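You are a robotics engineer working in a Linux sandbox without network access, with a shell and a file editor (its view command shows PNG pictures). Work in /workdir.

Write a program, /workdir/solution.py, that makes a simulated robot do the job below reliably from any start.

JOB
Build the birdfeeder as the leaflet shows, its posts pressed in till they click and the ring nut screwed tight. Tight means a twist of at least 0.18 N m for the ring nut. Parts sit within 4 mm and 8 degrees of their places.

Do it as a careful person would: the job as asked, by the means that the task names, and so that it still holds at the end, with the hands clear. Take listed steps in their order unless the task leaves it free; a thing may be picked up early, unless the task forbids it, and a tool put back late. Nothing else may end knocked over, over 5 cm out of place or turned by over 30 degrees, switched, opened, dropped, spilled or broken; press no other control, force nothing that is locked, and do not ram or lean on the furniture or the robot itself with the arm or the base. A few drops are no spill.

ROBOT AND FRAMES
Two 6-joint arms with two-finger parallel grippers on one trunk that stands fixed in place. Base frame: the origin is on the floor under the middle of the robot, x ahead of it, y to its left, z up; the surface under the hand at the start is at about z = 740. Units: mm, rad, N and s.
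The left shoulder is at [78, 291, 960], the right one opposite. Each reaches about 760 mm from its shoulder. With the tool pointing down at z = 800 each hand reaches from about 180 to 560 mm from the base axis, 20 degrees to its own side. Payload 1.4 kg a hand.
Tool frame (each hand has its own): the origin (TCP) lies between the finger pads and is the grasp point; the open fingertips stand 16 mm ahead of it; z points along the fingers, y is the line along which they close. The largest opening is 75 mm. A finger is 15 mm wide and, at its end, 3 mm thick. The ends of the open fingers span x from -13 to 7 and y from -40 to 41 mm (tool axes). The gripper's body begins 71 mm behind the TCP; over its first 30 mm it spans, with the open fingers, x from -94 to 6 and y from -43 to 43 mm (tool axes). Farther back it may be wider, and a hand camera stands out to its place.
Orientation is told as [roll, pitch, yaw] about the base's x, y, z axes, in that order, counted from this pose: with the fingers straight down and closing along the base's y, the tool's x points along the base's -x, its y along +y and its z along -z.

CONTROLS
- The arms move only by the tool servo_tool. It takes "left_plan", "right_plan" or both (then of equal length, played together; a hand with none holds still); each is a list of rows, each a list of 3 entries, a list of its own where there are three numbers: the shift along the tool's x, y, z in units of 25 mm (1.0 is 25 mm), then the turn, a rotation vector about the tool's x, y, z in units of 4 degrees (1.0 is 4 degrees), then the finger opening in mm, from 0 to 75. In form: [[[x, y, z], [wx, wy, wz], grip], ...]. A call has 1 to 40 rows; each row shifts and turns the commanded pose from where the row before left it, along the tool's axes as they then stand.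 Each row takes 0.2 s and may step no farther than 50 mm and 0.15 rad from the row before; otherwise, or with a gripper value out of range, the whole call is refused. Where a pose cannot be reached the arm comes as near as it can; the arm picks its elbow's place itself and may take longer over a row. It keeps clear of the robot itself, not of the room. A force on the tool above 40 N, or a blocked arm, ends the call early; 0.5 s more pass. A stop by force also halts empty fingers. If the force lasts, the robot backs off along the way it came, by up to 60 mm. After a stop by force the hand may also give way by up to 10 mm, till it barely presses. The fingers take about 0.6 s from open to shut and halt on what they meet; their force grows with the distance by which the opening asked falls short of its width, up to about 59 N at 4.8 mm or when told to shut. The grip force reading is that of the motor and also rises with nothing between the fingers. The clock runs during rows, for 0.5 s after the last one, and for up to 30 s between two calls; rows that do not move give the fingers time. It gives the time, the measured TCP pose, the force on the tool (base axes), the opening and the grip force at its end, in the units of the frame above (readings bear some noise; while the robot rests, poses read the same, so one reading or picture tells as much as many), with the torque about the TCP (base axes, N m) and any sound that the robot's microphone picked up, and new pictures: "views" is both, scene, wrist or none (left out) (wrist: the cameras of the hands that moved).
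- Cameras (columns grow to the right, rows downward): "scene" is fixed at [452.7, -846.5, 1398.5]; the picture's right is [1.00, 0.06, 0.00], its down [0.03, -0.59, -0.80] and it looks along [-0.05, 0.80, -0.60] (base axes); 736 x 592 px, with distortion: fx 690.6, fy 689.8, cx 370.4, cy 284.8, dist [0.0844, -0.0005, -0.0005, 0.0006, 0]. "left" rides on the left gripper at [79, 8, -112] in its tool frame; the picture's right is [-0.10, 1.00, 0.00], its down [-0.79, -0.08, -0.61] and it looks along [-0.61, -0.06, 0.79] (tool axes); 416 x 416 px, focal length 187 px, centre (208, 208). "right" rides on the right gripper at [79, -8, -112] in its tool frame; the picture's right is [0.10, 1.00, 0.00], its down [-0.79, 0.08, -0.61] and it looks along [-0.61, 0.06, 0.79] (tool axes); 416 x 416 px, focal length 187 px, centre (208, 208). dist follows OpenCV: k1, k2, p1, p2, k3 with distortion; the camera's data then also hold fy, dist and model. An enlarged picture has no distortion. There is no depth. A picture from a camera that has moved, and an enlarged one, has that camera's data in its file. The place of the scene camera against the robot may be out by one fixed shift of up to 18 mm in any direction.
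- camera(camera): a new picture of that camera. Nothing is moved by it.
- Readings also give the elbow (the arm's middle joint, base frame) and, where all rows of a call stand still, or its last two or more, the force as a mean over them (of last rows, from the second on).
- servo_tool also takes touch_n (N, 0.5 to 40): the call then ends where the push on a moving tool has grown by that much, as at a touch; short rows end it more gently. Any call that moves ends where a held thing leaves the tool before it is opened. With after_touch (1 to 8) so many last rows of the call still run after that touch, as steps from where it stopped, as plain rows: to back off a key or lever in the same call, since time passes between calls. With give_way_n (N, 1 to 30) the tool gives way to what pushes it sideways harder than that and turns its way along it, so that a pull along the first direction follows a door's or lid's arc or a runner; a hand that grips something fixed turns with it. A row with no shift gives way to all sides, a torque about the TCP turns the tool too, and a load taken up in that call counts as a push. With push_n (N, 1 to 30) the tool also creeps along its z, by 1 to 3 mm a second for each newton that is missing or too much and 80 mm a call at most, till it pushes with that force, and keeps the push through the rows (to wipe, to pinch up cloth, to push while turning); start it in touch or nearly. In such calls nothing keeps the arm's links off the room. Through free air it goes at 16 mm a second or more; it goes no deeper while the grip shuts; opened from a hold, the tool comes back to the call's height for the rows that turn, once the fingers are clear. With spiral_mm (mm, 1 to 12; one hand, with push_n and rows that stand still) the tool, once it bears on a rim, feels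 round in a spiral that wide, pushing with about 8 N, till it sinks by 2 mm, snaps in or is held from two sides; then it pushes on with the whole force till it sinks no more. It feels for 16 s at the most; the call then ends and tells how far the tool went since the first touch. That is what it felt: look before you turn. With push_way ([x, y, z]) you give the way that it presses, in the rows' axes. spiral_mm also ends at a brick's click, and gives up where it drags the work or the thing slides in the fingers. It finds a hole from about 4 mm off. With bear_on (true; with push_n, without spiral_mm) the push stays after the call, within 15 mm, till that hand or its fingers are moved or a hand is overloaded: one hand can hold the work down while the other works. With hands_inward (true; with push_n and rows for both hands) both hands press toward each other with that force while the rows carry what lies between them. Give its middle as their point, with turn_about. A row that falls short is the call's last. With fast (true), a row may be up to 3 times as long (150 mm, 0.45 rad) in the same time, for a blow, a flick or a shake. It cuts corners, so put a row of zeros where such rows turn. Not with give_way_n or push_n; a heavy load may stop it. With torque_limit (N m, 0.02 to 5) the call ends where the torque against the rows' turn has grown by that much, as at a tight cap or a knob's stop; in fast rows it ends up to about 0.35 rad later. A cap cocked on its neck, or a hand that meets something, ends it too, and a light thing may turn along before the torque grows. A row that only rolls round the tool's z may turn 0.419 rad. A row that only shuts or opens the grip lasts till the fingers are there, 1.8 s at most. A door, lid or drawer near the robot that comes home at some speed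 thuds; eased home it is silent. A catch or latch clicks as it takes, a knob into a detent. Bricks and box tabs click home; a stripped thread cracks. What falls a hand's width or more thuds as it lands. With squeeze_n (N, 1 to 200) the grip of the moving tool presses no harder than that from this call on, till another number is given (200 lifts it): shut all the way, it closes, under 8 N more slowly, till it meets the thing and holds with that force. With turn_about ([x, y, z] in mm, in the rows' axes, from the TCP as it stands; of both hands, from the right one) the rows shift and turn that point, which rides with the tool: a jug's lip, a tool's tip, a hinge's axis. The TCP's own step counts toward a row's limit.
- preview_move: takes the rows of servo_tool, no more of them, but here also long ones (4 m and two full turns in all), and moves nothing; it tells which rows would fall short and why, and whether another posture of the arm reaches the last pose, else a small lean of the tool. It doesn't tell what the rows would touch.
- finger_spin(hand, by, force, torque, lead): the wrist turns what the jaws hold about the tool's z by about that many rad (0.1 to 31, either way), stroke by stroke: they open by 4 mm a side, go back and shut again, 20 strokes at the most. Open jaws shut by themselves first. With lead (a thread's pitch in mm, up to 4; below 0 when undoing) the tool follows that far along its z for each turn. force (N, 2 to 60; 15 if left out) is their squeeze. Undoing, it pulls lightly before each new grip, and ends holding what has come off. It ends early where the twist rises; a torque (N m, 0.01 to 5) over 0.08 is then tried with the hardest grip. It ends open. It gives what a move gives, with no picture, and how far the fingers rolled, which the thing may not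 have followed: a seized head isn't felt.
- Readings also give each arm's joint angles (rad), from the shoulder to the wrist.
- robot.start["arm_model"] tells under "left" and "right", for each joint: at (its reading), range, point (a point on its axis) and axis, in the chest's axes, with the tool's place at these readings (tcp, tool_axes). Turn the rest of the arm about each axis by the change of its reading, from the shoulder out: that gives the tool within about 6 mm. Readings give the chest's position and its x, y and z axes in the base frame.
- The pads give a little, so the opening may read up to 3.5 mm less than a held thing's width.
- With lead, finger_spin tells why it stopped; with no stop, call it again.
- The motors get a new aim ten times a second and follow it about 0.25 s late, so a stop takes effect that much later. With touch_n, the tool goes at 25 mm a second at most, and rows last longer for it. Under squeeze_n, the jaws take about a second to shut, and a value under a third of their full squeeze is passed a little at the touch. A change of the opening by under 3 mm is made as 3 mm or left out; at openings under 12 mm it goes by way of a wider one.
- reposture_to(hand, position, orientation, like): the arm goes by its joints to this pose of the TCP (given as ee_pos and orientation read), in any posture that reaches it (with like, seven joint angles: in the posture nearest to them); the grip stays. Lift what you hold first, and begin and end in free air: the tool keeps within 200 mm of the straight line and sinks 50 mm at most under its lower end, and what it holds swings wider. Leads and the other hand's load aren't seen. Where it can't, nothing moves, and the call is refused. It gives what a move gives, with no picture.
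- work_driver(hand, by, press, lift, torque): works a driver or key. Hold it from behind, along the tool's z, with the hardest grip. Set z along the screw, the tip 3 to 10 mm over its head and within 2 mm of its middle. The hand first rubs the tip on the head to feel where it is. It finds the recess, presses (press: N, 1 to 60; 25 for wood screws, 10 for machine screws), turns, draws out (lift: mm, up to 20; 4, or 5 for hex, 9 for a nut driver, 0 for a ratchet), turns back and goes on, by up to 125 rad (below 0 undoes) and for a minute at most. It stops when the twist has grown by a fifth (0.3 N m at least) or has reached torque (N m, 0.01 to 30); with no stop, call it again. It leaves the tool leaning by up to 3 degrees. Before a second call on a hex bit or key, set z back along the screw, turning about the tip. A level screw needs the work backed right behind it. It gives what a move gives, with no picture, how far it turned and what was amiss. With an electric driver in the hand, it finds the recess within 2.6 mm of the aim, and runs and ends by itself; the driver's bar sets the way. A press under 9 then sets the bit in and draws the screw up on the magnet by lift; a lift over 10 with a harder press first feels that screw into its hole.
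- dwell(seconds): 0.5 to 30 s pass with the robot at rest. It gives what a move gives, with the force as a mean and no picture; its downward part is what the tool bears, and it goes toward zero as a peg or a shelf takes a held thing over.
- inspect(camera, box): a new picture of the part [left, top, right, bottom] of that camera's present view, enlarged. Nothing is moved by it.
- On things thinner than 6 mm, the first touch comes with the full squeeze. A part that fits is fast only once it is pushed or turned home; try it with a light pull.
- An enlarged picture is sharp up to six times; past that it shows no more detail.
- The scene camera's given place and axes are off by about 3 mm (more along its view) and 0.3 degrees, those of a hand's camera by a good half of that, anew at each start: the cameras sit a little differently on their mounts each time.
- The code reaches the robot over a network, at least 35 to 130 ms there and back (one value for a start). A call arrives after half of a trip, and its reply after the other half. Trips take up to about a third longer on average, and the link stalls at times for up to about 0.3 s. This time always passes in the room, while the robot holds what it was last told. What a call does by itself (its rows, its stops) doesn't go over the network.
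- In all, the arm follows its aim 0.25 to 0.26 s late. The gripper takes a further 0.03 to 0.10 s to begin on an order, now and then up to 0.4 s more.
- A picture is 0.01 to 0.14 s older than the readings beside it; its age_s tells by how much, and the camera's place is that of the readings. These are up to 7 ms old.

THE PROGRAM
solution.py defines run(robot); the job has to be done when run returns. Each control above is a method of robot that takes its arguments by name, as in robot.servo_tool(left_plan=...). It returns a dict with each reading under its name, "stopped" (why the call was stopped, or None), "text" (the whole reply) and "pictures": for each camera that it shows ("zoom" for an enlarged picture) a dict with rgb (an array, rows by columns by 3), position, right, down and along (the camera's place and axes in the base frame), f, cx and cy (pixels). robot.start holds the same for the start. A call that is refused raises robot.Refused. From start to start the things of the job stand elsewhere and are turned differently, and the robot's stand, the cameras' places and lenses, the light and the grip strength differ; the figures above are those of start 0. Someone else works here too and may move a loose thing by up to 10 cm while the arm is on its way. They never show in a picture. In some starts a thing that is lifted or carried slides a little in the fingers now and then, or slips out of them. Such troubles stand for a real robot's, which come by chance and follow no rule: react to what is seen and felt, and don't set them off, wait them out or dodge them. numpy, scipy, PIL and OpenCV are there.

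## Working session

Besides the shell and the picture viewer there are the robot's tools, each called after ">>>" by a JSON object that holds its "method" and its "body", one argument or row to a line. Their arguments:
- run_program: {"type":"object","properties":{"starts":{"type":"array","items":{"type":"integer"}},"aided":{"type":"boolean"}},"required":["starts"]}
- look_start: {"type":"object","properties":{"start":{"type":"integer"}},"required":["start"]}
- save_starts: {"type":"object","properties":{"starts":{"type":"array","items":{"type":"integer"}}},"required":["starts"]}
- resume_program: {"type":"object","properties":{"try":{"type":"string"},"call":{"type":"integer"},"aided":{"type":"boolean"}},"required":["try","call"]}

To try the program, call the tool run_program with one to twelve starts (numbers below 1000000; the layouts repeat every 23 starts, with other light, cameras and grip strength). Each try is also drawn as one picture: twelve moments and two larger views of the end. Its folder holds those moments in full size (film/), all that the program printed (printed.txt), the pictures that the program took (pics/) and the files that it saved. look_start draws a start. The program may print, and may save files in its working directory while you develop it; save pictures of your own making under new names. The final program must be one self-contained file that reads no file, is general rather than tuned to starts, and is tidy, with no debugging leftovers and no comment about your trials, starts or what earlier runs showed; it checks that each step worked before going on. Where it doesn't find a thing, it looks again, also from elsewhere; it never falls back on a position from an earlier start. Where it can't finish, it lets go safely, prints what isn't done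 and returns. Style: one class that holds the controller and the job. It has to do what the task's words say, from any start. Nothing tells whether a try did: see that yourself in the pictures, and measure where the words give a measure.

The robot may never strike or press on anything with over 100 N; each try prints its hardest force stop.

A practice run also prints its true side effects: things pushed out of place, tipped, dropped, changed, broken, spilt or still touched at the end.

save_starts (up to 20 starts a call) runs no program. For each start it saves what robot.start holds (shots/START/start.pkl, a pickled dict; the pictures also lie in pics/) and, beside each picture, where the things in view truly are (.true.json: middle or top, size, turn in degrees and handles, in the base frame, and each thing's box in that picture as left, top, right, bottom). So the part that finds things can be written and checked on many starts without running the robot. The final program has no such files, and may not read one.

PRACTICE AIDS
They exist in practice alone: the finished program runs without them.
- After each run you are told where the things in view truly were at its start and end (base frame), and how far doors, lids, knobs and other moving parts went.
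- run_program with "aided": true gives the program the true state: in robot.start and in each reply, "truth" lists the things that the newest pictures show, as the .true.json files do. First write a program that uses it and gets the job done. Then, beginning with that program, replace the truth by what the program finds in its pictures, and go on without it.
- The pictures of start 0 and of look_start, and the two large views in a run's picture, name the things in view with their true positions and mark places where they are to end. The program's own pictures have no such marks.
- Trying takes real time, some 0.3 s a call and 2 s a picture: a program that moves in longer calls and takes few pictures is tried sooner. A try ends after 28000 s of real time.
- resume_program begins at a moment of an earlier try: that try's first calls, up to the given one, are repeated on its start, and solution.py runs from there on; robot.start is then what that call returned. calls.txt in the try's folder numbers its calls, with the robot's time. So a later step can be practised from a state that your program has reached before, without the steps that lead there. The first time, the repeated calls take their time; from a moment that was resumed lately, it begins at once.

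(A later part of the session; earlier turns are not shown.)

View /workdir/pics/chk081.png

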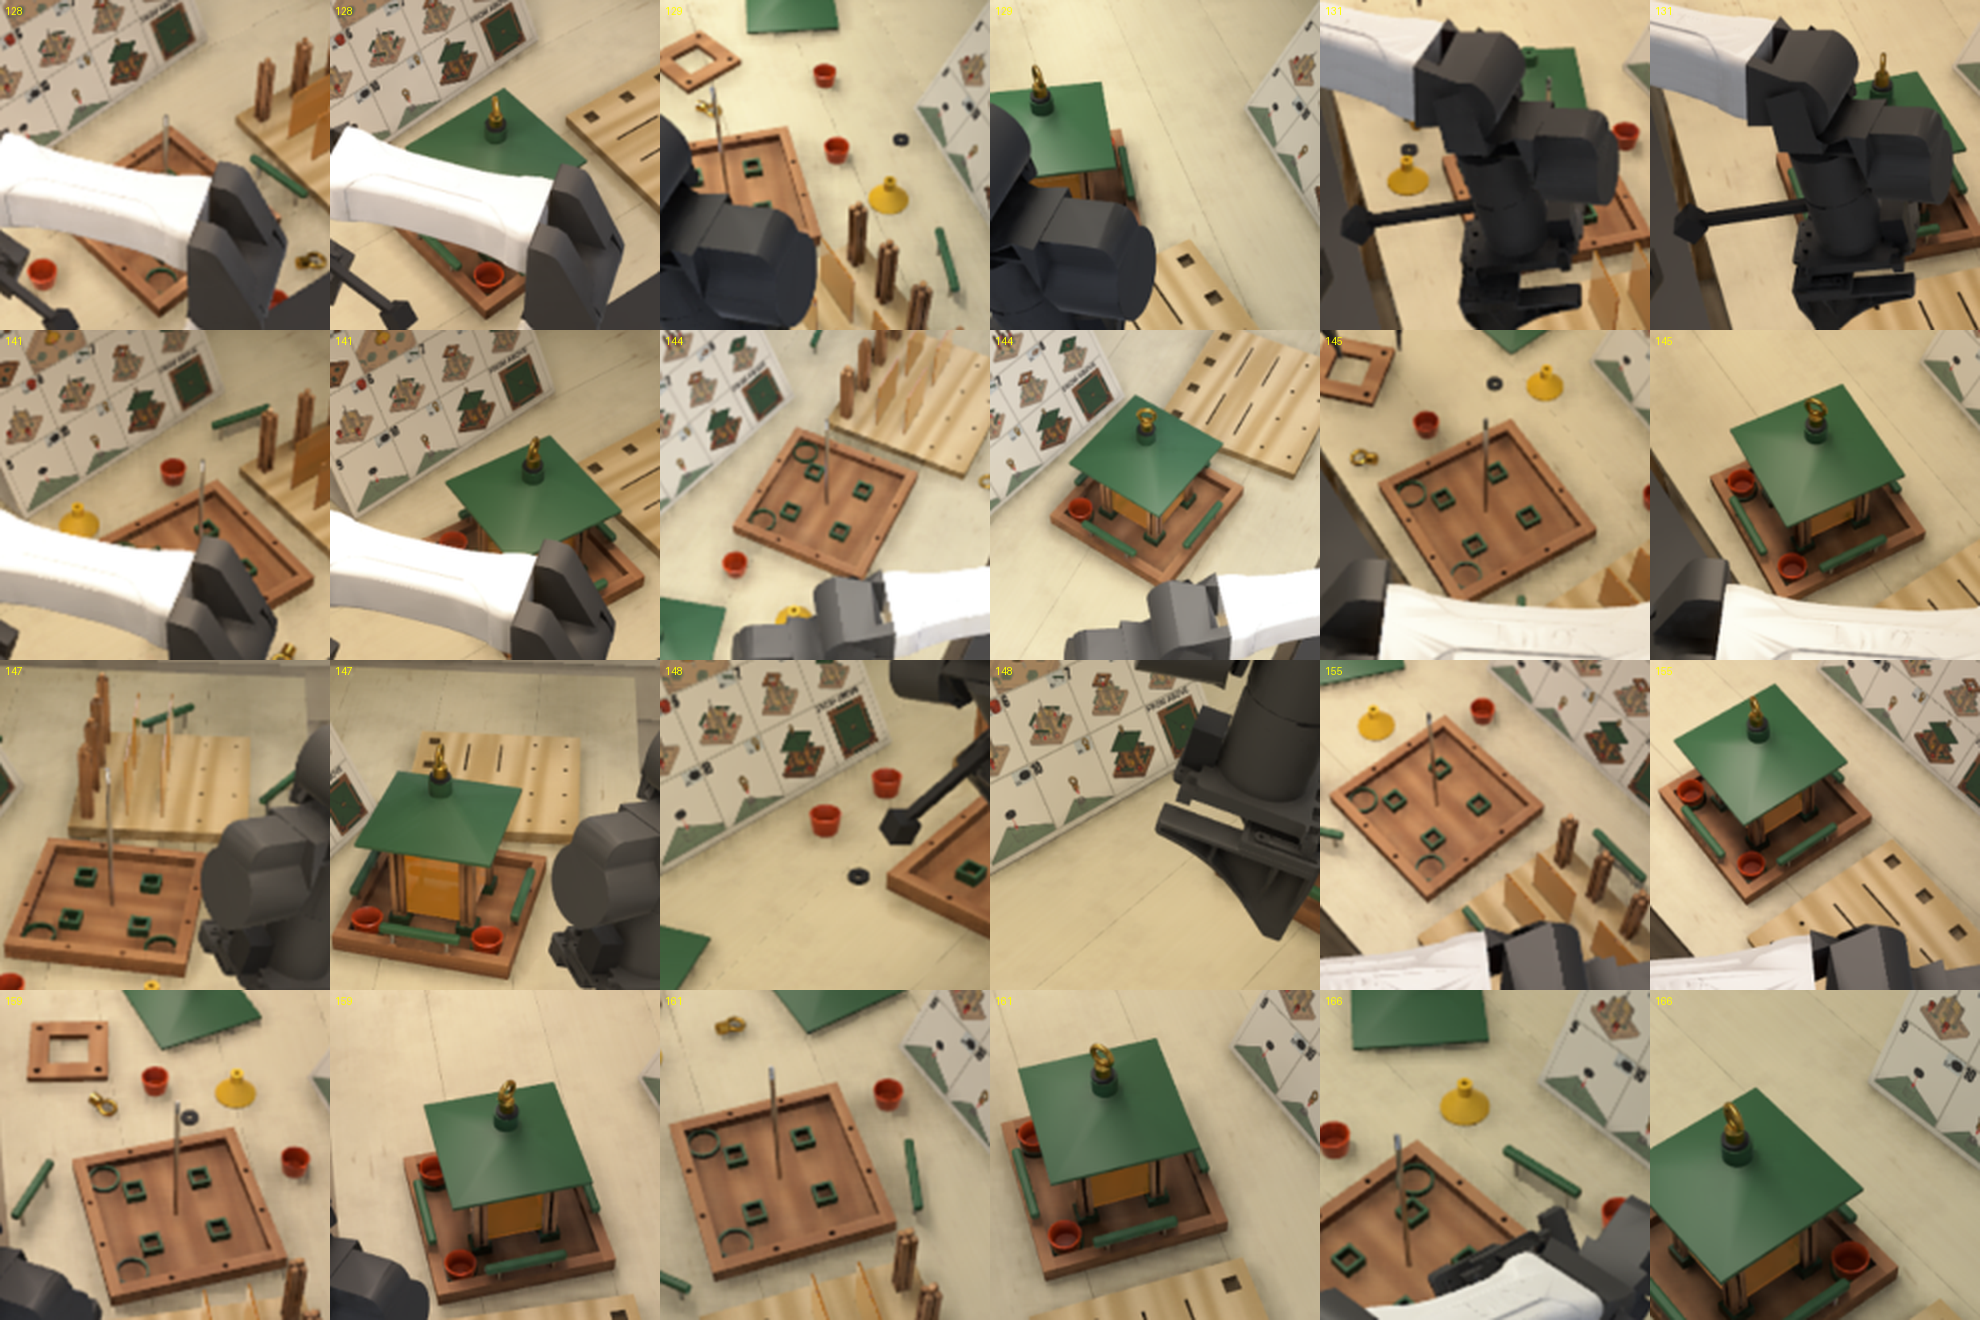

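View /workdir/pics/chk082.png

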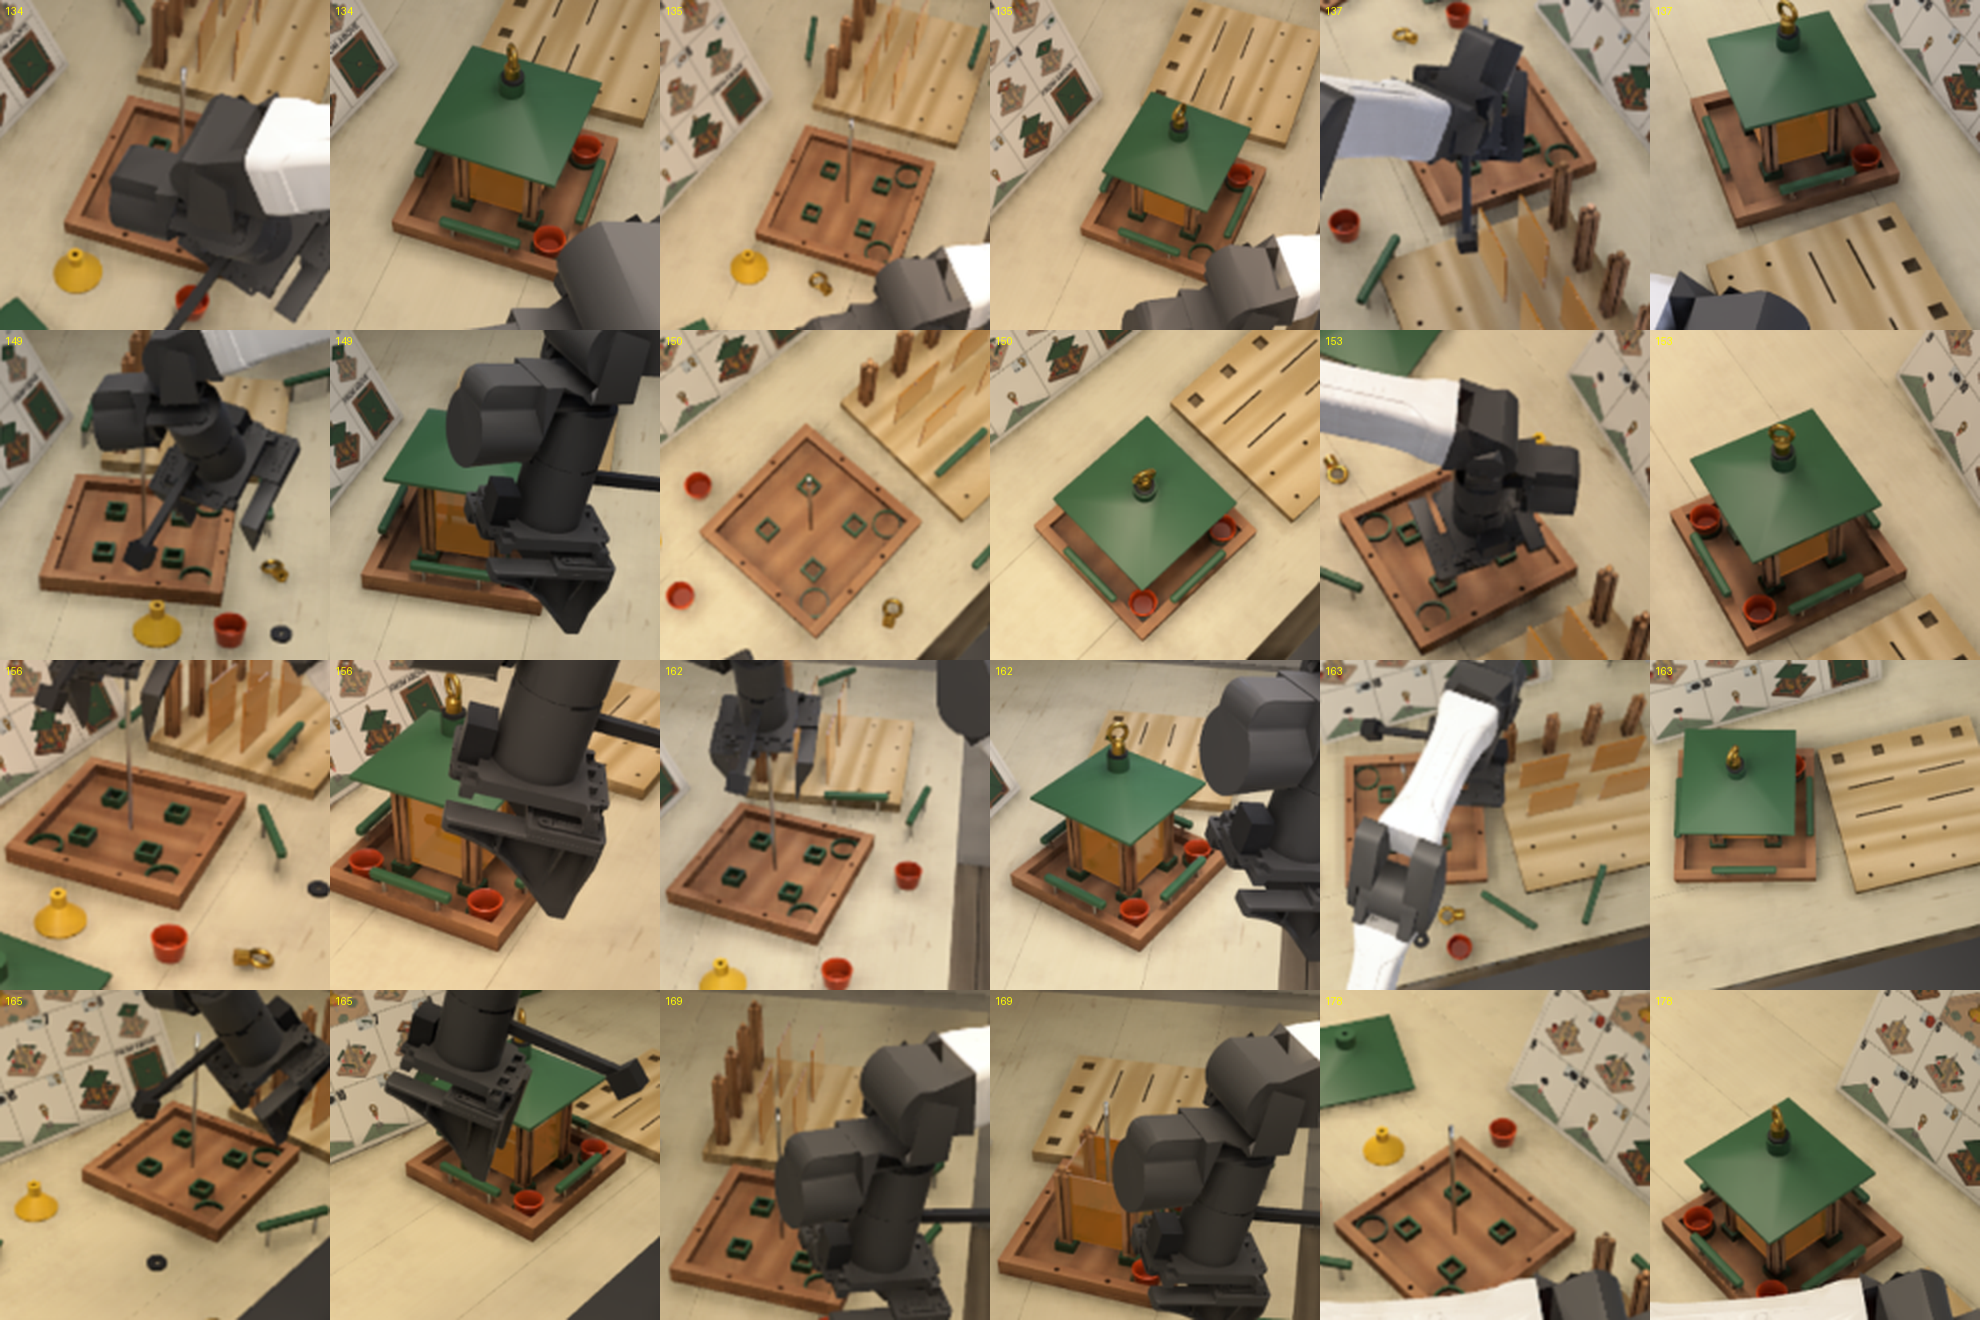

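```bash
cd /workdir; cat src/c_vision.py
```

```text
# ---------------------------------------------------------------- pictures

PICTURE = 416
INDEPENDENT_SAMPLES = 20
CLOSE, NEAR, FAR = (2.5, 2, 1.5), (6, 4, 3, 2, 2, 1.5), (12, 8, 6, 4, 3, 2, 2, 1.5)


def gradients(image):
    smooth = cv2.GaussianBlur(image.astype(np.float32), (0, 0), 0.8)
    return dict(dx=cv2.Scharr(smooth, -1, 1, 0) / 32, dy=cv2.Scharr(smooth, -1, 0, 1) / 32)


def view_of(picture, camera, balls):
    """A picture with its gradients, the camera's pose, and the hand's balls that may hide things."""
    return Record(rgb=picture['rgb'], f=picture['f'], centre=np.array([picture['cx'], picture['cy']]) - 0.5,
                  camera=camera, balls=balls[(balls[:, :3] - camera[:3, 3]) @ camera[:3, 2] > balls[:, 3] + 15],
                  **gradients(picture['rgb']))


def shadowless(view):
    """The view at half its size, with gradients of hue alone."""
    rgb = cv2.resize(view.rgb, None, fx=0.5, fy=0.5, interpolation=cv2.INTER_AREA)
    return Record(rgb=rgb, f=view.f / 2, centre=view.centre / 2 - 0.25, camera=view.camera, balls=view.balls,
                  **gradients(60 * np.diff(np.log(rgb + 12.0))))


def pixels(view, points):
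    local = carry(inv(view.camera), points)
    return local[..., :2] / np.maximum(local[..., 2:], 1e-3) * view.f + view.centre


def at_height(view, spots, height):
    rays = np.c_[(np.atleast_2d(spots) - view.centre) / view.f, np.ones(np.size(spots) // 2)] @ view.camera[:3, :3].T
    return view.camera[:3, 3] + rays * (height - view.camera[2, 3]) / np.minimum(rays[:, 2:], -1e-3)


def outline(shape, eye):
    """Points and directions of the shape's edges and contours, as seen from eye."""
    points, along, radius, core = np.split(shape.edges, (3, 6, 7), axis=1)
    out = unit(np.cross(along, points - eye))
    out = radius * out + core * np.sign(out.round(3))
    bars = radius[:, 0] > 0
    x, y, z, r, slope, side = shape.flanks.T
    ratio = (r + slope * (eye[2] - z)) / np.maximum(np.hypot(eye[0] - x, eye[1] - y), 1e-6)
    angle = np.arctan2(eye[1] - y, eye[0] - x) + side * np.arccos(np.clip(ratio, -1, 1))
    rim = np.c_[x + r * cos(angle), y + r * sin(angle), z]
    up = unit(np.c_[slope * cos(angle), slope * sin(angle), np.ones(len(z))]) * (np.abs(ratio) < 1)[:, None]
    return np.vstack([points + out, (points - out)[bars], rim]), np.vstack([along, along[bars], up])


def hidden(shape, eye, points, grow=-0.15):
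    """Which points the shape's solids hide from eye."""
    rays = points - eye
    rays[np.abs(rays) < 1e-9] = 1e-9
    middle, half = shape.blocks[:, None, :3], shape.blocks[:, None, 3:] + grow
    a, b = (middle - half - eye) / rays, (middle + half - eye) / rays
    enter, leave = np.minimum(a, b).max(2), np.maximum(a, b).min(2)
    out = ((enter < leave) & (enter < 1) & (leave > 0)).any(0)
    for x, y, foot, top, r, slope in shape.lathes:
        a, b = (foot - grow - eye[2]) / rays[:, 2], (top + grow - eye[2]) / rays[:, 2]
        enter, leave = np.maximum(np.minimum(a, b), 0), np.minimum(np.maximum(a, b), 1)
        off, r, growth = eye[:2] - (x, y), r + grow + slope * (eye[2] - foot), slope * rays[:, 2]
        a, b = (rays[:, :2] ** 2).sum(1) - growth ** 2, rays[:, :2] @ off - r * growth
        t = np.array([enter, leave, np.clip(-b / np.where(np.abs(a) < 1e-9, 1e-9, a), enter, leave)])
        out |= (enter < leave) & (((a * t + 2 * b) * t).min(0) + off @ off < r * r)
    return out


def in_sight(view, points, obstacles):
    eye = view.camera[:3, 3]
    spots = pixels(view, points)
    seen = (spots > 3).all(1) & (spots < np.array(view.rgb.shape[1::-1]) - 4).all(1)
    seen &= (points - eye) @ view.camera[:3, 2] > 20
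    rays, centres = unit(points - eye), view.balls[:, :3] - eye
    reach = np.minimum(rays @ centres.T, norm(points - eye, axis=1)[:, None])
    seen &= ((centres ** 2).sum(1) - reach * (2 * rays @ centres.T - reach) > (view.balls[:, 3] + 0.7) ** 2).all(1)
    for shape, where in obstacles:
        back = inv(where)
        seen[seen] = ~hidden(shape, carry(back, eye), carry(back, points[seen]), 0.3)
    return seen


def samples(view, shape, where, obstacles=()):
    """The shape's visible edge points: in its own frame, in the picture, and their normals there."""
    eye = carry(inv(where), view.camera[:3, 3])
    points, along = outline(shape, eye)
    seen = ~hidden(shape, eye, points) & (norm(np.cross(along, unit(points - eye)), axis=1) > 0.2)
    seen[seen] = in_sight(view, carry(where, points[seen]), obstacles)
    points, along = points[seen], along[seen]
    spots = pixels(view, carry(where, points))
    along = unit(pixels(view, carry(where, points + 0.1 * along)) - spots)
    return points, spots, along[:, ::-1] * (-1, 1)


def edge_strength(view, spots, normals, taps=(0,)):
    """The colour gradient across edges, at several spots for each normal."""
    maps = [(spots + tap * normals[:, None, ::-1] * (1, -1)).astype(np.float32) for tap in taps]
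    dx, dy = (sum(cv2.remap(d, m, None, cv2.INTER_LINEAR) for m in maps) for d in (view.dx, view.dy))
    nx, ny = normals.T.astype(np.float32)[:, :, None, None]
    return np.maximum(norm(dx * nx + dy * ny, axis=2) - norm(dx * ny - dy * nx, axis=2), 0) / len(taps)


def nearest_edges(view, spots, normals, reach):
    """How far along its normal each spot has an edge, and a weight for it."""
    steps = np.arange(-reach - 1, reach + 1.01, 0.5)
    g = edge_strength(view, spots[:, None] + steps[:, None] * normals[:, None], normals, (-1.5, 0, 1.5))
    middle = g[:, 2:-2]
    peak = (middle >= g[:, 1:-3]) & (middle > g[:, 3:-1]) & (middle >= g[:, :-4]) & (middle >= g[:, 4:])
    score = peak * middle / (middle + 8) * np.exp(-(steps[2:-2] / reach) ** 2)
    k, rows = score.argmax(1) + 2, np.arange(len(spots))
    a, b, c = g[rows, k - 2], g[rows, k], g[rows, k + 2]
    offset = steps[k] + np.clip(0.5 * (a - c) / np.minimum(a - 2 * b + c, -1e-6), -0.5, 0.5)
    return offset, (score.max(1) > 0) * b * b / (b * b + 16)


def best_slide(view, spots, normals, reach):
    """The shift in the picture that lays the spots on edges best, and how well."""
    pick = np.linspace(0, len(spots) - 1, min(len(spots), 150)).astype(int)
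    steps = np.linspace(-reach, reach, 2 * int(min(reach / 1.5, 20)) + 1)
    grid = np.stack(np.meshgrid(steps, steps), -1).reshape(-1, 2)
    g = edge_strength(view, spots[pick, None] + grid, normals[pick])
    score = (g / (g + 6)).mean(0) * np.exp(-0.15 * (grid ** 2).sum(1) / reach ** 2)
    return grid[score.argmax()], score.max()


def fit(views, shape, start, spread, obstacles=(), search=0, anchor=None, reaches=NEAR, where=None):
    """Fits the shape's pose to the edges in the views.

    spread is how far its anchor point is expected to lie from start: mm along and degrees about
    the outer axes. The result's quality is the share of the edge points in view that were found,
    and its doubt is the covariance of a step about its pivot.
    """
    anchor = shape.middle if anchor is None else anchor
    prior = np.diag(np.r_[spread[:3], radians(spread[3:])] ** -2.0)
    where, first = start if where is None else where, carry(start, anchor)
    for reach in reaches:
        found = []
        for view in views:
            points, spots, normals = samples(view, shape, where, obstacles)
            if len(points) > 5:
                spots = spots + (best_slide(view, spots, normals, search)[0] if search else 0)
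                offset, weight = nearest_edges(view, spots, normals, reach)
                found.append((view, points, spots + offset[:, None] * normals, normals, weight))
        if not found:
            return Record(pose=start, quality=0.0, count=0, seen=0, pivot=first, doubt=inv(prior))
        for scale in (0.6 * reach + search, 0.45 * reach, 0.3 * reach, 0.3 * reach):
            pivot = carry(where, anchor)
            information, good = prior.copy(), []
            pull = -prior @ np.r_[pivot - first, turn_of(where @ inv(start))]
            for view, points, targets, normals, weight in found:
                world = carry(where, points)
                local = carry(inv(view.camera), world)
                flat = local[:, :2] / local[:, 2:]
                miss = ((targets - flat * view.f - view.centre) * normals).sum(1)
                slope = np.c_[normals, -(normals * flat).sum(1)] * view.f / local[:, 2:] @ view.camera[:3, :3].T
                slope = np.c_[slope, np.cross(world - pivot, slope)]
                trust = weight / (1 + (miss / scale) ** 2) ** 2
                trust *= min(1, INDEPENDENT_SAMPLES / (trust.sum() + 1e-9))
                information += slope.T @ (slope * trust[:, None])
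                pull += slope.T @ (trust * miss)
                good += list((np.abs(miss) < 1.2) & (weight > 0.2))
            where = nudged(where, np.linalg.solve(information, pull), pivot)
        search = 0
    return Record(pose=where, quality=np.mean(good), count=sum(good), seen=len(good), pivot=pivot,
                  doubt=inv(information))


def worth(found):
    return found.count * found.quality


def doubt_at(found, point, frame=np.eye(4)):
    """A fit's covariance for a step about a point; frame is that in which the fit was made."""
    turn = frame[:3, :3]
    change = np.block([[turn, np.cross(point - carry(frame, found.pivot), np.eye(3)) @ turn], [np.zeros((3, 3)), turn]])
    return change @ found.doubt @ change.T


def depth_doubt(view, point, spread):
    ray = np.r_[unit(point - view.camera[:3, 3]) * spread, 0, 0, 0]
    return np.outer(ray, ray)


def locate(views, shape, start, spread, obstacles, anchor, slide, enough=0.8):
    """Fits from beginnings up to slide mm to the sides, till a fit is good enough. A wide search is
    followed by a narrow one."""
    scale = views[0].f / norm(views[0].camera[:3, 3] - carry(start, anchor))
    best = fit(views, shape, start, spread, obstacles, slide * scale, anchor, FAR)
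    count = int(np.clip((slide * scale / 9) ** 2, 4, 36))
    for k in range(count):
        if best.quality > enough:
            break
        step = np.r_[0, 0, 0, radians(spread[3:]) * sin(k * np.array([1.7, 2.9, 4.1]))]
        step[:2] = np.array([cos(2.4 * k), sin(2.4 * k)]) * slide * np.sqrt(k / count)
        found = fit(views, shape, start, spread, obstacles, np.clip(slide * scale / count ** 0.5, 6, 24), anchor, FAR,
                    nudged(start, step, carry(start, anchor)))
        best = max(best, found, key=worth)
    if slide > 30 and 0.3 < best.quality <= enough:
        spread = np.multiply(spread, (1, 1, 1, 1, 1, 0.5))
        return max(best, locate(views, shape, best.pose, spread, obstacles, anchor, 20, enough), key=worth)
    return best


CALIBRATION_SPREAD = np.r_[[12] * 3, [0.7] * 2, 0.8, 1, 1, [2.5] * 3, 0.1, 0.15, 0.5, [0.4] * 3, radians([0.2] * 3)]


def level(where):
    return shift(*where[:2, 3], TABLE) @ about(2, yaw_of(where))


def calibration(side, mount, sightings, datum=None):
    """The arm model and camera mount that explain the sightings, and each sighting's miss in mm.

    A sighting holds the joint readings, the pose of a landmark on the table as the camera saw it
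    there, the landmark's number, and how many mm it may be out. datum is the first landmark's pose, if known.
    """
    reads, seen, marks, spreads = (np.array(column) for column in zip(*sightings))
    marks = np.unique(marks, return_inverse=True)[1]
    as_read = links(arm_model(side), reads)[3]
    first = (as_read @ mount @ seen)[np.unique(marks, return_index=True)[1]]

    def unpacked(values):
        return arm_model(side, values), nudged(mount, values[14:20], np.zeros(3))

    def misses(values):
        model, camera = unpacked(values)
        x, y, yaw = values[20:].reshape(-1, 3)[marks].T
        tools, where = links(model, reads)[3], shift(x, y, TABLE) @ about(2, yaw)
        error = where @ inv(tools @ camera @ seen)
        middle = (tools[..., 3] + where[..., 3])[..., None] / 2
        return np.c_[(error @ middle - middle)[:, :3, 0], turn_of(error) * 200], (tools - as_read)[:, :3, 3].mean(0)

    def costs(values):
        miss, drift = misses(values)
        tie = [] if datum is None else gap(datum, shift(*values[20:22]) @ about(2, values[22]))[[0, 1, 5]] * (2, 2, 400)
        return np.r_[(miss / spreads[:, None]).ravel(), drift / 4, tie, values[:20] / CALIBRATION_SPREAD]

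    start = np.r_[np.zeros(20), np.ravel([(*where[:2, 3], yaw_of(where)) for where in first])]
    values = least_squares(costs, start, method='lm').x
    return *unpacked(values), np.abs(misses(values)[0]).max(1)


def tints(view):
    """Per pixel: the logarithms of red over green, green over blue, and green; and whether the table may show."""
    size = len(view.rgb)
    x, y, _ = at_height(view, np.indices((size, size))[::-1].reshape(2, -1).T, TABLE).T.reshape(3, size, size)
    free = np.ones((size, size), np.uint8)
    depth = (view.balls[:, :3] - view.camera[:3, 3]) @ view.camera[:3, 2]
    for spot, radius, far in zip(pixels(view, view.balls[:, :3]), view.balls[:, 3], depth):
        cv2.circle(free, tuple(int(c) for c in spot), int(1.15 * (radius + 3) * view.f / far), 0, -1)
    red, green, blue = np.moveaxis(np.log(cv2.GaussianBlur(view.rgb.astype(np.float32), (0, 0), 0.7) + 6), 2, 0)
    return np.dstack([red - green, green - blue, green]), (free > 0) & (x > 100) & (x < 950) & (np.abs(y) < 750)


def table_tint(view):
    tint, free = tints(view)
    table = tint[free & (tint[..., 2] > np.median(tint[free, 2]) - 0.3) & (view.rgb.max(2) < 246)]
    return np.median(table[table[:, 1] <= np.percentile(table[:, 1], 70), :2], axis=0)


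def colours(view, table):
    """Masks of the parts' colours, judged against the table's tint, and of where the table may show."""
    tint, free = tints(view)
    a, b, green = np.moveaxis(tint - (*table, 0), 2, 0)
    a = a + 0.13 * (view.rgb[..., 0] > 245)
    width = int(60 * view.f / max(view.camera[2, 3] - TABLE, 100)) | 1
    shade = green - cv2.morphologyEx(green, cv2.MORPH_CLOSE, np.ones((width, width), np.uint8))
    verdant, wood = a < -0.15, (a > 0.18) & (a < 0.55) & (b > 0.05) & (b < 0.55)
    amber = (a > 0.2) & (a < 0.7) & (b > 0.3)
    masks = dict(base=wood | verdant | amber, frame=wood, post=wood, pane=amber, rack=wood | amber, roof=verdant,
                 perch=verdant, cup=binary_fill_holes(a > 0.48),
                 cone=(b > 0.45) & (a > -0.05) & (a < 0.33) & (b > 2.5 * a),
                 nut=(a > -0.08) & (a < 0.45) & (b > 1.2 * a) & (b - 0.3 * shade > 0.22) & (b > 0.03),
                 washer=(shade < -0.5) & (np.abs(a) < 0.18) & (b < 0.08))
    return {kind: mask & free for kind, mask in masks.items()}, free


def silhouette(view, solids, where, border):
    """The outline of the solids filled in, with a margin round it, and its corner in the picture."""
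    polygons = [pixels(view, carry(where, corners)).clip(-400, 800) for corners in solids]
    every = np.vstack(polygons)
    corner = np.floor(every.min(0)).astype(int) - border
    canvas = np.zeros((np.ceil(every.max(0)).astype(int) + border + 1 - corner)[::-1], np.uint8)
    for polygon in polygons:
        cv2.fillConvexPoly(canvas, cv2.convexHull(np.round((polygon - corner) * 8).astype(np.int32)), 1, 8, 3)
    return canvas, corner


def likeness(view, mask, free, solids, where, reach):
    """Slides the solids' silhouette over the mask. Returns the best score and the pose there."""
    inside, corner = silhouette(view, solids, where, 6)
    around = cv2.dilate(inside, np.ones((11, 11), np.uint8)) - cv2.dilate(inside, np.ones((3, 3), np.uint8))
    size = (inside.shape[1] + 2 * reach, inside.shape[0] + 2 * reach)
    cut = np.array([[1, 0, reach - corner[0]], [0, 1, reach - corner[1]]], float)
    mask, free = (cv2.warpAffine(image, cut, size) for image in (mask, free))
    inside, around = (np.float32(image / max(image.sum(), 1)) for image in (inside, around))
    score = (cv2.matchTemplate(mask, 1.3 * inside - around, cv2.TM_CCORR)
             - 0.3 * cv2.matchTemplate(free, inside, cv2.TM_CCORR))
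    _, best, _, spot = cv2.minMaxLoc(score)
    middle = carry(where, np.vstack(solids).mean(0))
    return best, shift(*(at_height(view, pixels(view, middle) + spot - reach, middle[2])[0] - middle)) @ where


def guesses(view, mask, free, solids, attitudes):
    """For each patch of the mask, the poses on the table that would explain it, the best first."""
    corners = np.vstack(solids)
    size = np.ptp(corners, axis=0).max()
    count, _, stats, centres = cv2.connectedComponentsWithStats(
        cv2.morphologyEx(mask.astype(np.uint8), cv2.MORPH_CLOSE, np.ones((3, 3), np.uint8)))
    out = []
    for (_, _, width, height, area), centre in zip(stats[1:], centres[1:]):
        scale = view.f / ((at_height(view, centre, TABLE)[0] - view.camera[:3, 3]) @ view.camera[:3, 2])
        if area < 12 or not 0.5 < max(width, height) / (size * scale) < 5:
            continue
        shrink = min(1.0, 48 / (size * scale))
        small = Record(camera=view.camera, f=view.f * shrink, centre=(view.centre + 0.5) * shrink - 0.5)
        images = [cv2.resize(np.float32(image), None, fx=shrink, fy=shrink, interpolation=cv2.INTER_AREA)
                  for image in (mask, free)]
        options = []
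        for family in attitudes:
            tries = []
            for attitude in family:
                middle = carry(attitude, corners.mean(0)) + (0, 0, TABLE)
                where = shift(*(at_height(view, centre, middle[2])[0] - middle)) @ shift(z=TABLE) @ attitude
                for reach in (int(max(width, height) * shrink / 2) + 4, 5, 2):
                    score, where = likeness(small, *images, solids, where, reach)
                tries.append(Record(score=score, pose=where))
            options.append(max(tries, key=lambda option: option.score))
        out.append(sorted(options, key=lambda option: -option.score))
    return sorted(out, key=lambda options: -options[0].score)


def unexplained(view, things):
    """The view without the edges of the things, given as (shape, pose)."""
    across = np.zeros((*view.rgb.shape[:2], 2), np.float32)
    for shape, where in things:
        for spot, normal in zip(*samples(view, shape, where)[1:]):
            along = normal[::-1] * (14, -14)
            cv2.line(across, np.int32(spot - along), np.int32(spot + along), normal, 7)
    keep = np.abs(view.dx * across[..., :1] + view.dy * across[..., 1:]) < 0.96 * np.hypot(view.dx, view.dy)
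    return Record(**{**vars(view), 'dx': view.dx * keep, 'dy': view.dy * keep})


def posts_along_edges(view, corners):
    """Poses of a post that lies or leans along one of the longest straight edges that show between the corners."""
    region = np.zeros(view.rgb.shape[:2], np.uint8)
    cv2.fillConvexPoly(region, cv2.convexHull(np.int32(pixels(view, corners).clip(-2000, 2000))), 1)
    edges = cv2.Canny(np.int16(16 * view.dx), np.int16(16 * view.dy), 35, 80) * region * tints(view)[1]
    lines = cv2.HoughLinesP(edges, 1, pi / 180, 25, minLineLength=40, maxLineGap=12)
    lines = [] if lines is None else sorted(lines.reshape(-1, 2, 2), key=lambda ends: -norm(ends[0] - ends[1]))
    for ends, heights, way, slide in product(lines[:16], ((26, 26), (26, 90), (90, 26)), SIGNS, (53, 83)):
        a, b = (at_height(view, spot, TABLE + z)[0] for spot, z in zip(ends, heights))
        x, y, z = way * unit(b - a)
        yield shift(*(a + b) / 2) @ about(2, np.arctan2(y, x)) @ about(1, np.arccos(z)) @ shift(z=-slide)
```

```bash
cd /workdir; cat src/h_main.py; sed -n 1,140p src/b_models.py | grep -n -A28 "def base_shape"
```

```text
    # ------------------------------------------------------------ the whole job

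    def detour(self, thing, places, least=-np.inf):
        """The best way to bring a thing to where it can be taken on to the places with more than the least merit.
        A perch that stands on its head is only tipped over."""
        relays = []
        if thing.kind == 'perch' and thing.pose[2, 2] < -0.9:
            leaning = shift(z=16) @ thing.pose @ shift(z=36) @ about(0, radians([-40, 40])) @ shift(z=-36)
            return self.plan([thing], inv(self.base.pose) @ leaning)
        for arm in self.arms:
            spots, onward = self.stopovers(thing, places, arm)
            count = min((onward > least).sum(), 150 if fallen(thing) else 40)
            relays.append(self.plan([thing], spots[:count], bonus=onward[:count], arms=[arm]))
        return max(relays, key=lambda plan: plan.value)

    def eased(self, plan):
        """The plan or, if it would stretch the arm out, a detour after which the part can be gripped better."""
        thing, elbow = plan.thing, joints_for(plan.arm.model, self.base.pose @ plan.place @ plan.grip)[2]
        if elbow < 0.68 and thing.holder is None and thing.takes < 2:
            detour = self.detour(thing, plan.place @ KINDS[thing.kind].turns, plan.value + 4)
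            return detour if detour.thing else plan
        return plan

    def choose(self, kind):
        """What to do next with a part of this kind. The far and the awkward seats are filled first, and a part
        is kept back for a seat that it can only be taken to once the other parts are out of the way.
        A part that has fallen over goes first, while there is a choice of seats."""
        loose, places = [thing for thing in self.all_of(kind) if thing.holder is not self.base], self.places(kind)
        urgent = [thing for thing in loose if fallen(thing)]
        askew = [thing for thing in loose if self.on_feeder(thing)]
        plans = [self.plan(askew or urgent or loose, turns, kind) for turns in places]
        kept = [self.plan(loose, turns, kind, without=loose).thing
                for turns, plan in zip(places, plans) if not plan.thing and not urgent + askew]
        free = [thing for thing in loose if not any(thing is other for other in kept)]
        for options in [self.plan(free, turns, kind) for turns in places if len(free) < len(loose)], plans:
            if any(plan.thing for plan in options):
                return self.eased(min((plan for plan in options if plan.thing),
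                                      key=lambda plan: plan.value - 0.05 * (self.base.pose @ plan.place)[0, 3]))
        for thing in askew or urgent or [thing for thing in loose if thing.holder is None]:
            detour = self.detour(thing, np.vstack(places))
            if detour.thing:
                return detour
        for thing in loose:
            thing.lost = thing.holder is None
        raise RuntimeError('the %s cannot be brought to its place' % kind)

    def redirect(self, plan, places, kind=None, bonus=0):
        """Sends the load to the best of the places, now that it is known how it lies in the fingers."""
        value, release = place_merits(plan.arm.model, plan.thing.grip[None], np.array([plan.width]),
                                      self.base.pose @ places, self.obstacles(), kind)
        value = value[0] + bonus + self.whim(len(places))
        if np.isfinite(value).any():
            plan.place, plan.release, plan.relay = places[value.argmax()], release[0, value.argmax()], kind is None
        return np.isfinite(value).any()

    def replan(self, plan, kind):
        """Chooses anew where the load is to go: to a seat if it is of this kind or, if that keeps failing,
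        to where it can be taken afresh. A pane cannot be laid down."""
        if plan.thing.kind == kind:
            places = np.vstack(self.places(kind))
            if (self.failures < 4 or kind == 'pane') and self.redirect(plan, places, kind) or kind == 'pane':
                return
            spots, onward = self.stopovers(plan.thing, places, plan.arm)
            if self.redirect(plan, spots, bonus=onward):
                return
        self.redirect(plan, self.free_spots(plan.thing))

    def put_in(self, plan):
        """Brings the load into its seat; a cup needs no pushing. What slips out over its seat may fall into it."""
        kind = plan.thing.kind
        try:
            self.line_up(plan)
            self.enter(plan)
            if kind != 'cup':
                self.lower(plan)
            if kind == 'post' and not any(self.press(plan) for _ in range(2)):
                plan.thing.grip = plan.grip
                raise RuntimeError('the post does not click')
        except RuntimeError:
            if norm(self.offset(plan)[:2]) > 40 or self.holding(plan) and not self.caught(plan):
                raise
        self.let_go(plan)
        if kind != 'post' or self.clicks == plan.clicks:
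            self.confirm(plan)

    def in_the_way(self, way):
        """The things that the feeder would meet if it were shifted so."""
        def room(thing, share):
            balls = placed_balls(inv(shift(*share * way) @ self.base.pose) @ thing.pose, balls_of(SHAPES[thing.kind]))
            return (distance(SHAPES['base'], balls[:, :3]) - balls[:, 3]).min()

        return [thing for thing in self.things[1:] if thing.holder is None and not thing.lost
                and min(room(thing, share) for share in (0.3, 0.65, 1)) < min(room(thing, 0) - 1, 6)]

    def rim_grip(self, way):
        """The best arm and grip on the base's rim for shifting the feeder so."""
        tools = self.base.pose @ RIM_GRIPS
        ends = (tools, self.obstacles()), (shift(*way) @ tools, self.obstacles(None, *self.whole(self.base)[1]))
        value = np.array([np.min([merit(arm.model, shift(z=height) @ end, RIM_OPENING, obstacles)
                                  for end, obstacles in ends for height in (0, 25, HOVER)], 0) for arm in self.arms])
        value += self.whim(len(tools)) - np.abs(np.cross((tools - self.base.pose)[:, :3, 3], unit(way))[:, 2]) / 20
        if not np.isfinite(value).any():
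            raise RuntimeError('the rim of the base cannot be reached')
        arm, grip = np.unravel_index(value.argmax(), value.shape)
        return self.arms[arm], RIM_GRIPS[grip]

    def draw(self, way):
        """Shifts the feeder over the table by its rim."""
        arm, grip = self.rim_grip(way)
        self.park(self.other(arm))
        arm.opening = RIM_OPENING
        self.travel(arm, self.base.pose @ shift(z=HOVER) @ grip)
        self.move(self.base, self.base_seen(arm, grip[:3, 3]))
        for height in (18, 0):
            self.step(arm, self.base.pose @ shift(z=height) @ grip)
        self.set_fingers(arm, 0, 30)
        self.play(arm, [arm.aim] * 2)
        if not 11 < self.width(arm) < 19:
            raise RuntimeError('the rim of the base was not gripped well')
        start = self.tool(arm)
        self.glide(arm, shift(*way) @ arm.aim, 4)
        self.move(self.base, shift(*(self.tool(arm) - start)[:2, 3]) @ self.base.pose)
        self.set_fingers(arm, RIM_OPENING)
        self.reach(arm, shift(z=HOVER) @ self.tool(arm), 12)
        self.find_base(arm)

    def draw_nearer(self, urgent):
        """Draws the feeder toward the robot if there is room. If it is urgent, parts in the way are laid aside."""
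        ways = [np.array([-share * self.too_far(), aside, 0])
                for share in (1, 0.8, 0.6) for aside in (0, -15, 15, -30, 30)]
        way = min(ways, key=lambda way: sum(1 if thing.kind in KINDS else 9 for thing in self.in_the_way(way)))
        for thing in self.in_the_way(way):
            plan = urgent and thing.kind in KINDS and self.plan([thing], self.free_spots(thing))
            if not plan or not plan.thing:
                return
            self.take(plan)
            self.set_down(plan)
        self.draw(way)

    def install(self, kind):
        """Takes a part of this kind and brings it to its seat, or to where it can be taken better."""
        if not self.places(kind):
            return
        if self.failures:
            self.find_base(self.free_arm(self.base.pose[:3, 3]))
        if any(arm.load for arm in self.arms):
            self.replan(self.task, kind)
        else:
            lost = [thing for thing in self.things if thing.lost]
            if not self.search(['base', 'rack', kind], lost[0].pose[:2, 3] if lost else (400, 0)):
                raise RuntimeError('a %s cannot be found' % kind)
            if self.too_far() and self.failures < 4:
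                self.draw_nearer(kind == 'perch')
            self.task = self.choose(kind)
            self.take(self.task)
        aloft = carry(self.task.place, SHAPES[self.task.thing.kind].middle)[2] > 100
        (self.put_in if not self.task.relay else self.hand_over if aloft else self.set_down)(self.task)

    def fill(self, kind):
        """Fills all the seats for this kind of part."""
        for _ in range(2 * len(seats(kind)) + 5):
            if not self.places(kind):
                return
            self.persist(self.install, kind)
        raise GivenUp()

    def fasten(self):
        """Screws the nut tight. After setbacks, first makes sure of the feeder and that the nut is still on it."""
        if self.failures:
            self.find_base(self.free_arm(self.base.pose[:3, 3]))
        if self.failures > 1 and self.all_of('nut'):
            self.strayed(self.all_of('nut')[0])
        self.fill('nut')
        self.screw(self.all_of('nut')[0])

    def withdraw(self):
        """Lays down what a hand still holds, if need be right below it, and brings both hands clear."""
        plan = self.task
        if any(arm.load for arm in self.arms):
            if self.failures < 3 and self.redirect(plan, self.free_spots(plan.thing)):
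                self.park(self.other(plan.arm))
                self.set_down(plan)
            else:
                self.reach(plan.arm, rested(plan.thing.kind, self.load_pose(plan.arm)) @ plan.thing.grip, 6, touch_n=10)
                plan.place, plan.relay = inv(self.base.pose) @ self.load_pose(plan.arm), True
                self.let_go(plan)
        for arm in self.arms:
            self.park(arm)

    def recover(self):
        """Brings the hands into free air after a step has failed, and notes a load that is gone.
        What slips out right above its slot in the rack is first looked for there."""
        for arm in self.arms:
            thing = arm.load
            if thing and not self.holding(self.task):
                if self.task.source and norm((self.load_pose(arm) - thing.pose)[:2, 3]) < 15:
                    thing.holder = self.task.source
                else:
                    thing.pose, thing.lost = rested(thing.kind, self.load_pose(arm)), True
                thing.grip = arm.load = None
            elif thing and norm((thing.grip - self.task.grip)[:3, 3]) > 12:
                thing.grip = self.task.grip
            if not arm.load and arm.opening < 1 < self.width(arm):
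                self.set_fingers(arm, opening_for(self.width(arm)))
            rise = arm.free_height - self.tool(arm)[2, 3]
            if rise > 10:
                self.reach(arm, shift(z=rise) @ self.tool(arm), 10, touch_n=20)

    def persist(self, step, *arguments):
        """Tries a step till it works, and gives up after several setbacks."""
        troubles = RuntimeError, ValueError, IndexError, cv2.error, self.robot.Refused
        for self.failures in range(7):
            try:
                return step(*arguments)
            except troubles as trouble:
                print('Setback: %s.' % trouble)
                with suppress(*troubles):
                    self.recover()
        raise GivenUp()

    def build(self):
        try:
            self.persist(self.survey)
            for kind in KINDS:
                self.fill(kind)
            self.persist(self.fasten)
        except GivenUp:
            self.flaws += ['%d of the parts "%s" not put in' % (len(self.places(kind)), kind)
                           for kind in KINDS if self.places(kind)] if self.all_of('base') else ['nothing is built']
            self.flaws.append('the ring nut is not screwed tight')
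        try:
            self.persist(self.withdraw)
        except GivenUp:
            self.flaws.append('the hands are not drawn back')
        print('Not done: %s.' % '; '.join(self.flaws) if self.flaws else 'The birdfeeder is built.')


def run(robot):
    Builder(robot).build()
104:def base_shape():
105-    pieces = [square(0, 0, RIM, 115, 36), square(0, 0, RIM, 99, 30), square(0, 0, 0.8, 115, 12),
106-              risers(0, 0, 0, RIM, 115, 115, 4), block(0, 0, 0, FLOOR, 115, 115),
107-              lathe(0, 0, FLOOR, 180, 2.95, 2.95, 28), lathe(0, 0, 180, ROD_TOP - 0.8, 2.95, 2.95, 24),
108-              circle(0, 0, ROD_TOP, 2.2, 16)]
109-    for k in SIGNS:
110-        pieces += [block(107 * k, 0, 0, RIM, 8, 115), block(0, 107 * k, 0, RIM, 115, 8),
111-                   circle(79 * k, -79, RING_TOP, 21.4, 24), circle(79 * k, -79, RING_TOP, 18.4, 24),
112-                   circle(79 * k, -79, FLOOR, 21.4, 12), lathe(79 * k, -79, FLOOR, RING_TOP, 21.4, 21.4)]
113-    for i, j in CORNERS:
114-        x, y = 45 * i, 45 * j
115-        pieces += [square(x, y, SOCKET_TOP, 13.4, 7), square(x, y, SOCKET_TOP, 9.4, 5),
116-                   square(x, y, FLOOR, 13.4, 4), risers(x, y, FLOOR, SOCKET_TOP, 13.4, 13.4, 3),
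117-                   block(x, y, 0, SOCKET_TOP, 13.4, 13.4),
118-                   circle(35 * i, 107 * j, RIM, 3.3, 8), circle(107 * j, 35 * i, RIM, 3.3, 8)]
119-    return shape_of(*pieces)
120-
121-
122-def post_shape(half=8.85, groove=2.05):
123-    pieces = [risers(0, 0, 1, POST_SHOULDER, half, half, 16), square(0, 0, 0, half, 10),
124-              risers(0, 0, 15, POST_SHOULDER, groove, half, 7),
125-              risers(0, 0, 15, POST_SHOULDER, half, groove, 7), block(0, 0, 0, POST_SHOULDER, half, half),
126-              square(0, 0, 15, half, 4), lathe(0, 0, POST_SHOULDER, POST_TOP, 5, 5, 3), circle(0, 0, POST_TOP, 4.5, 16)]
127-    for i, j in CORNERS:
128-        corner = (i * half, j * half, POST_SHOULDER)
129-        pieces += [line((i * groove, j * half, POST_SHOULDER), corner, 3),
130-                   line((i * half, j * groove, POST_SHOULDER), corner, 3)]
131-    return shape_of(*pieces)
132-
```

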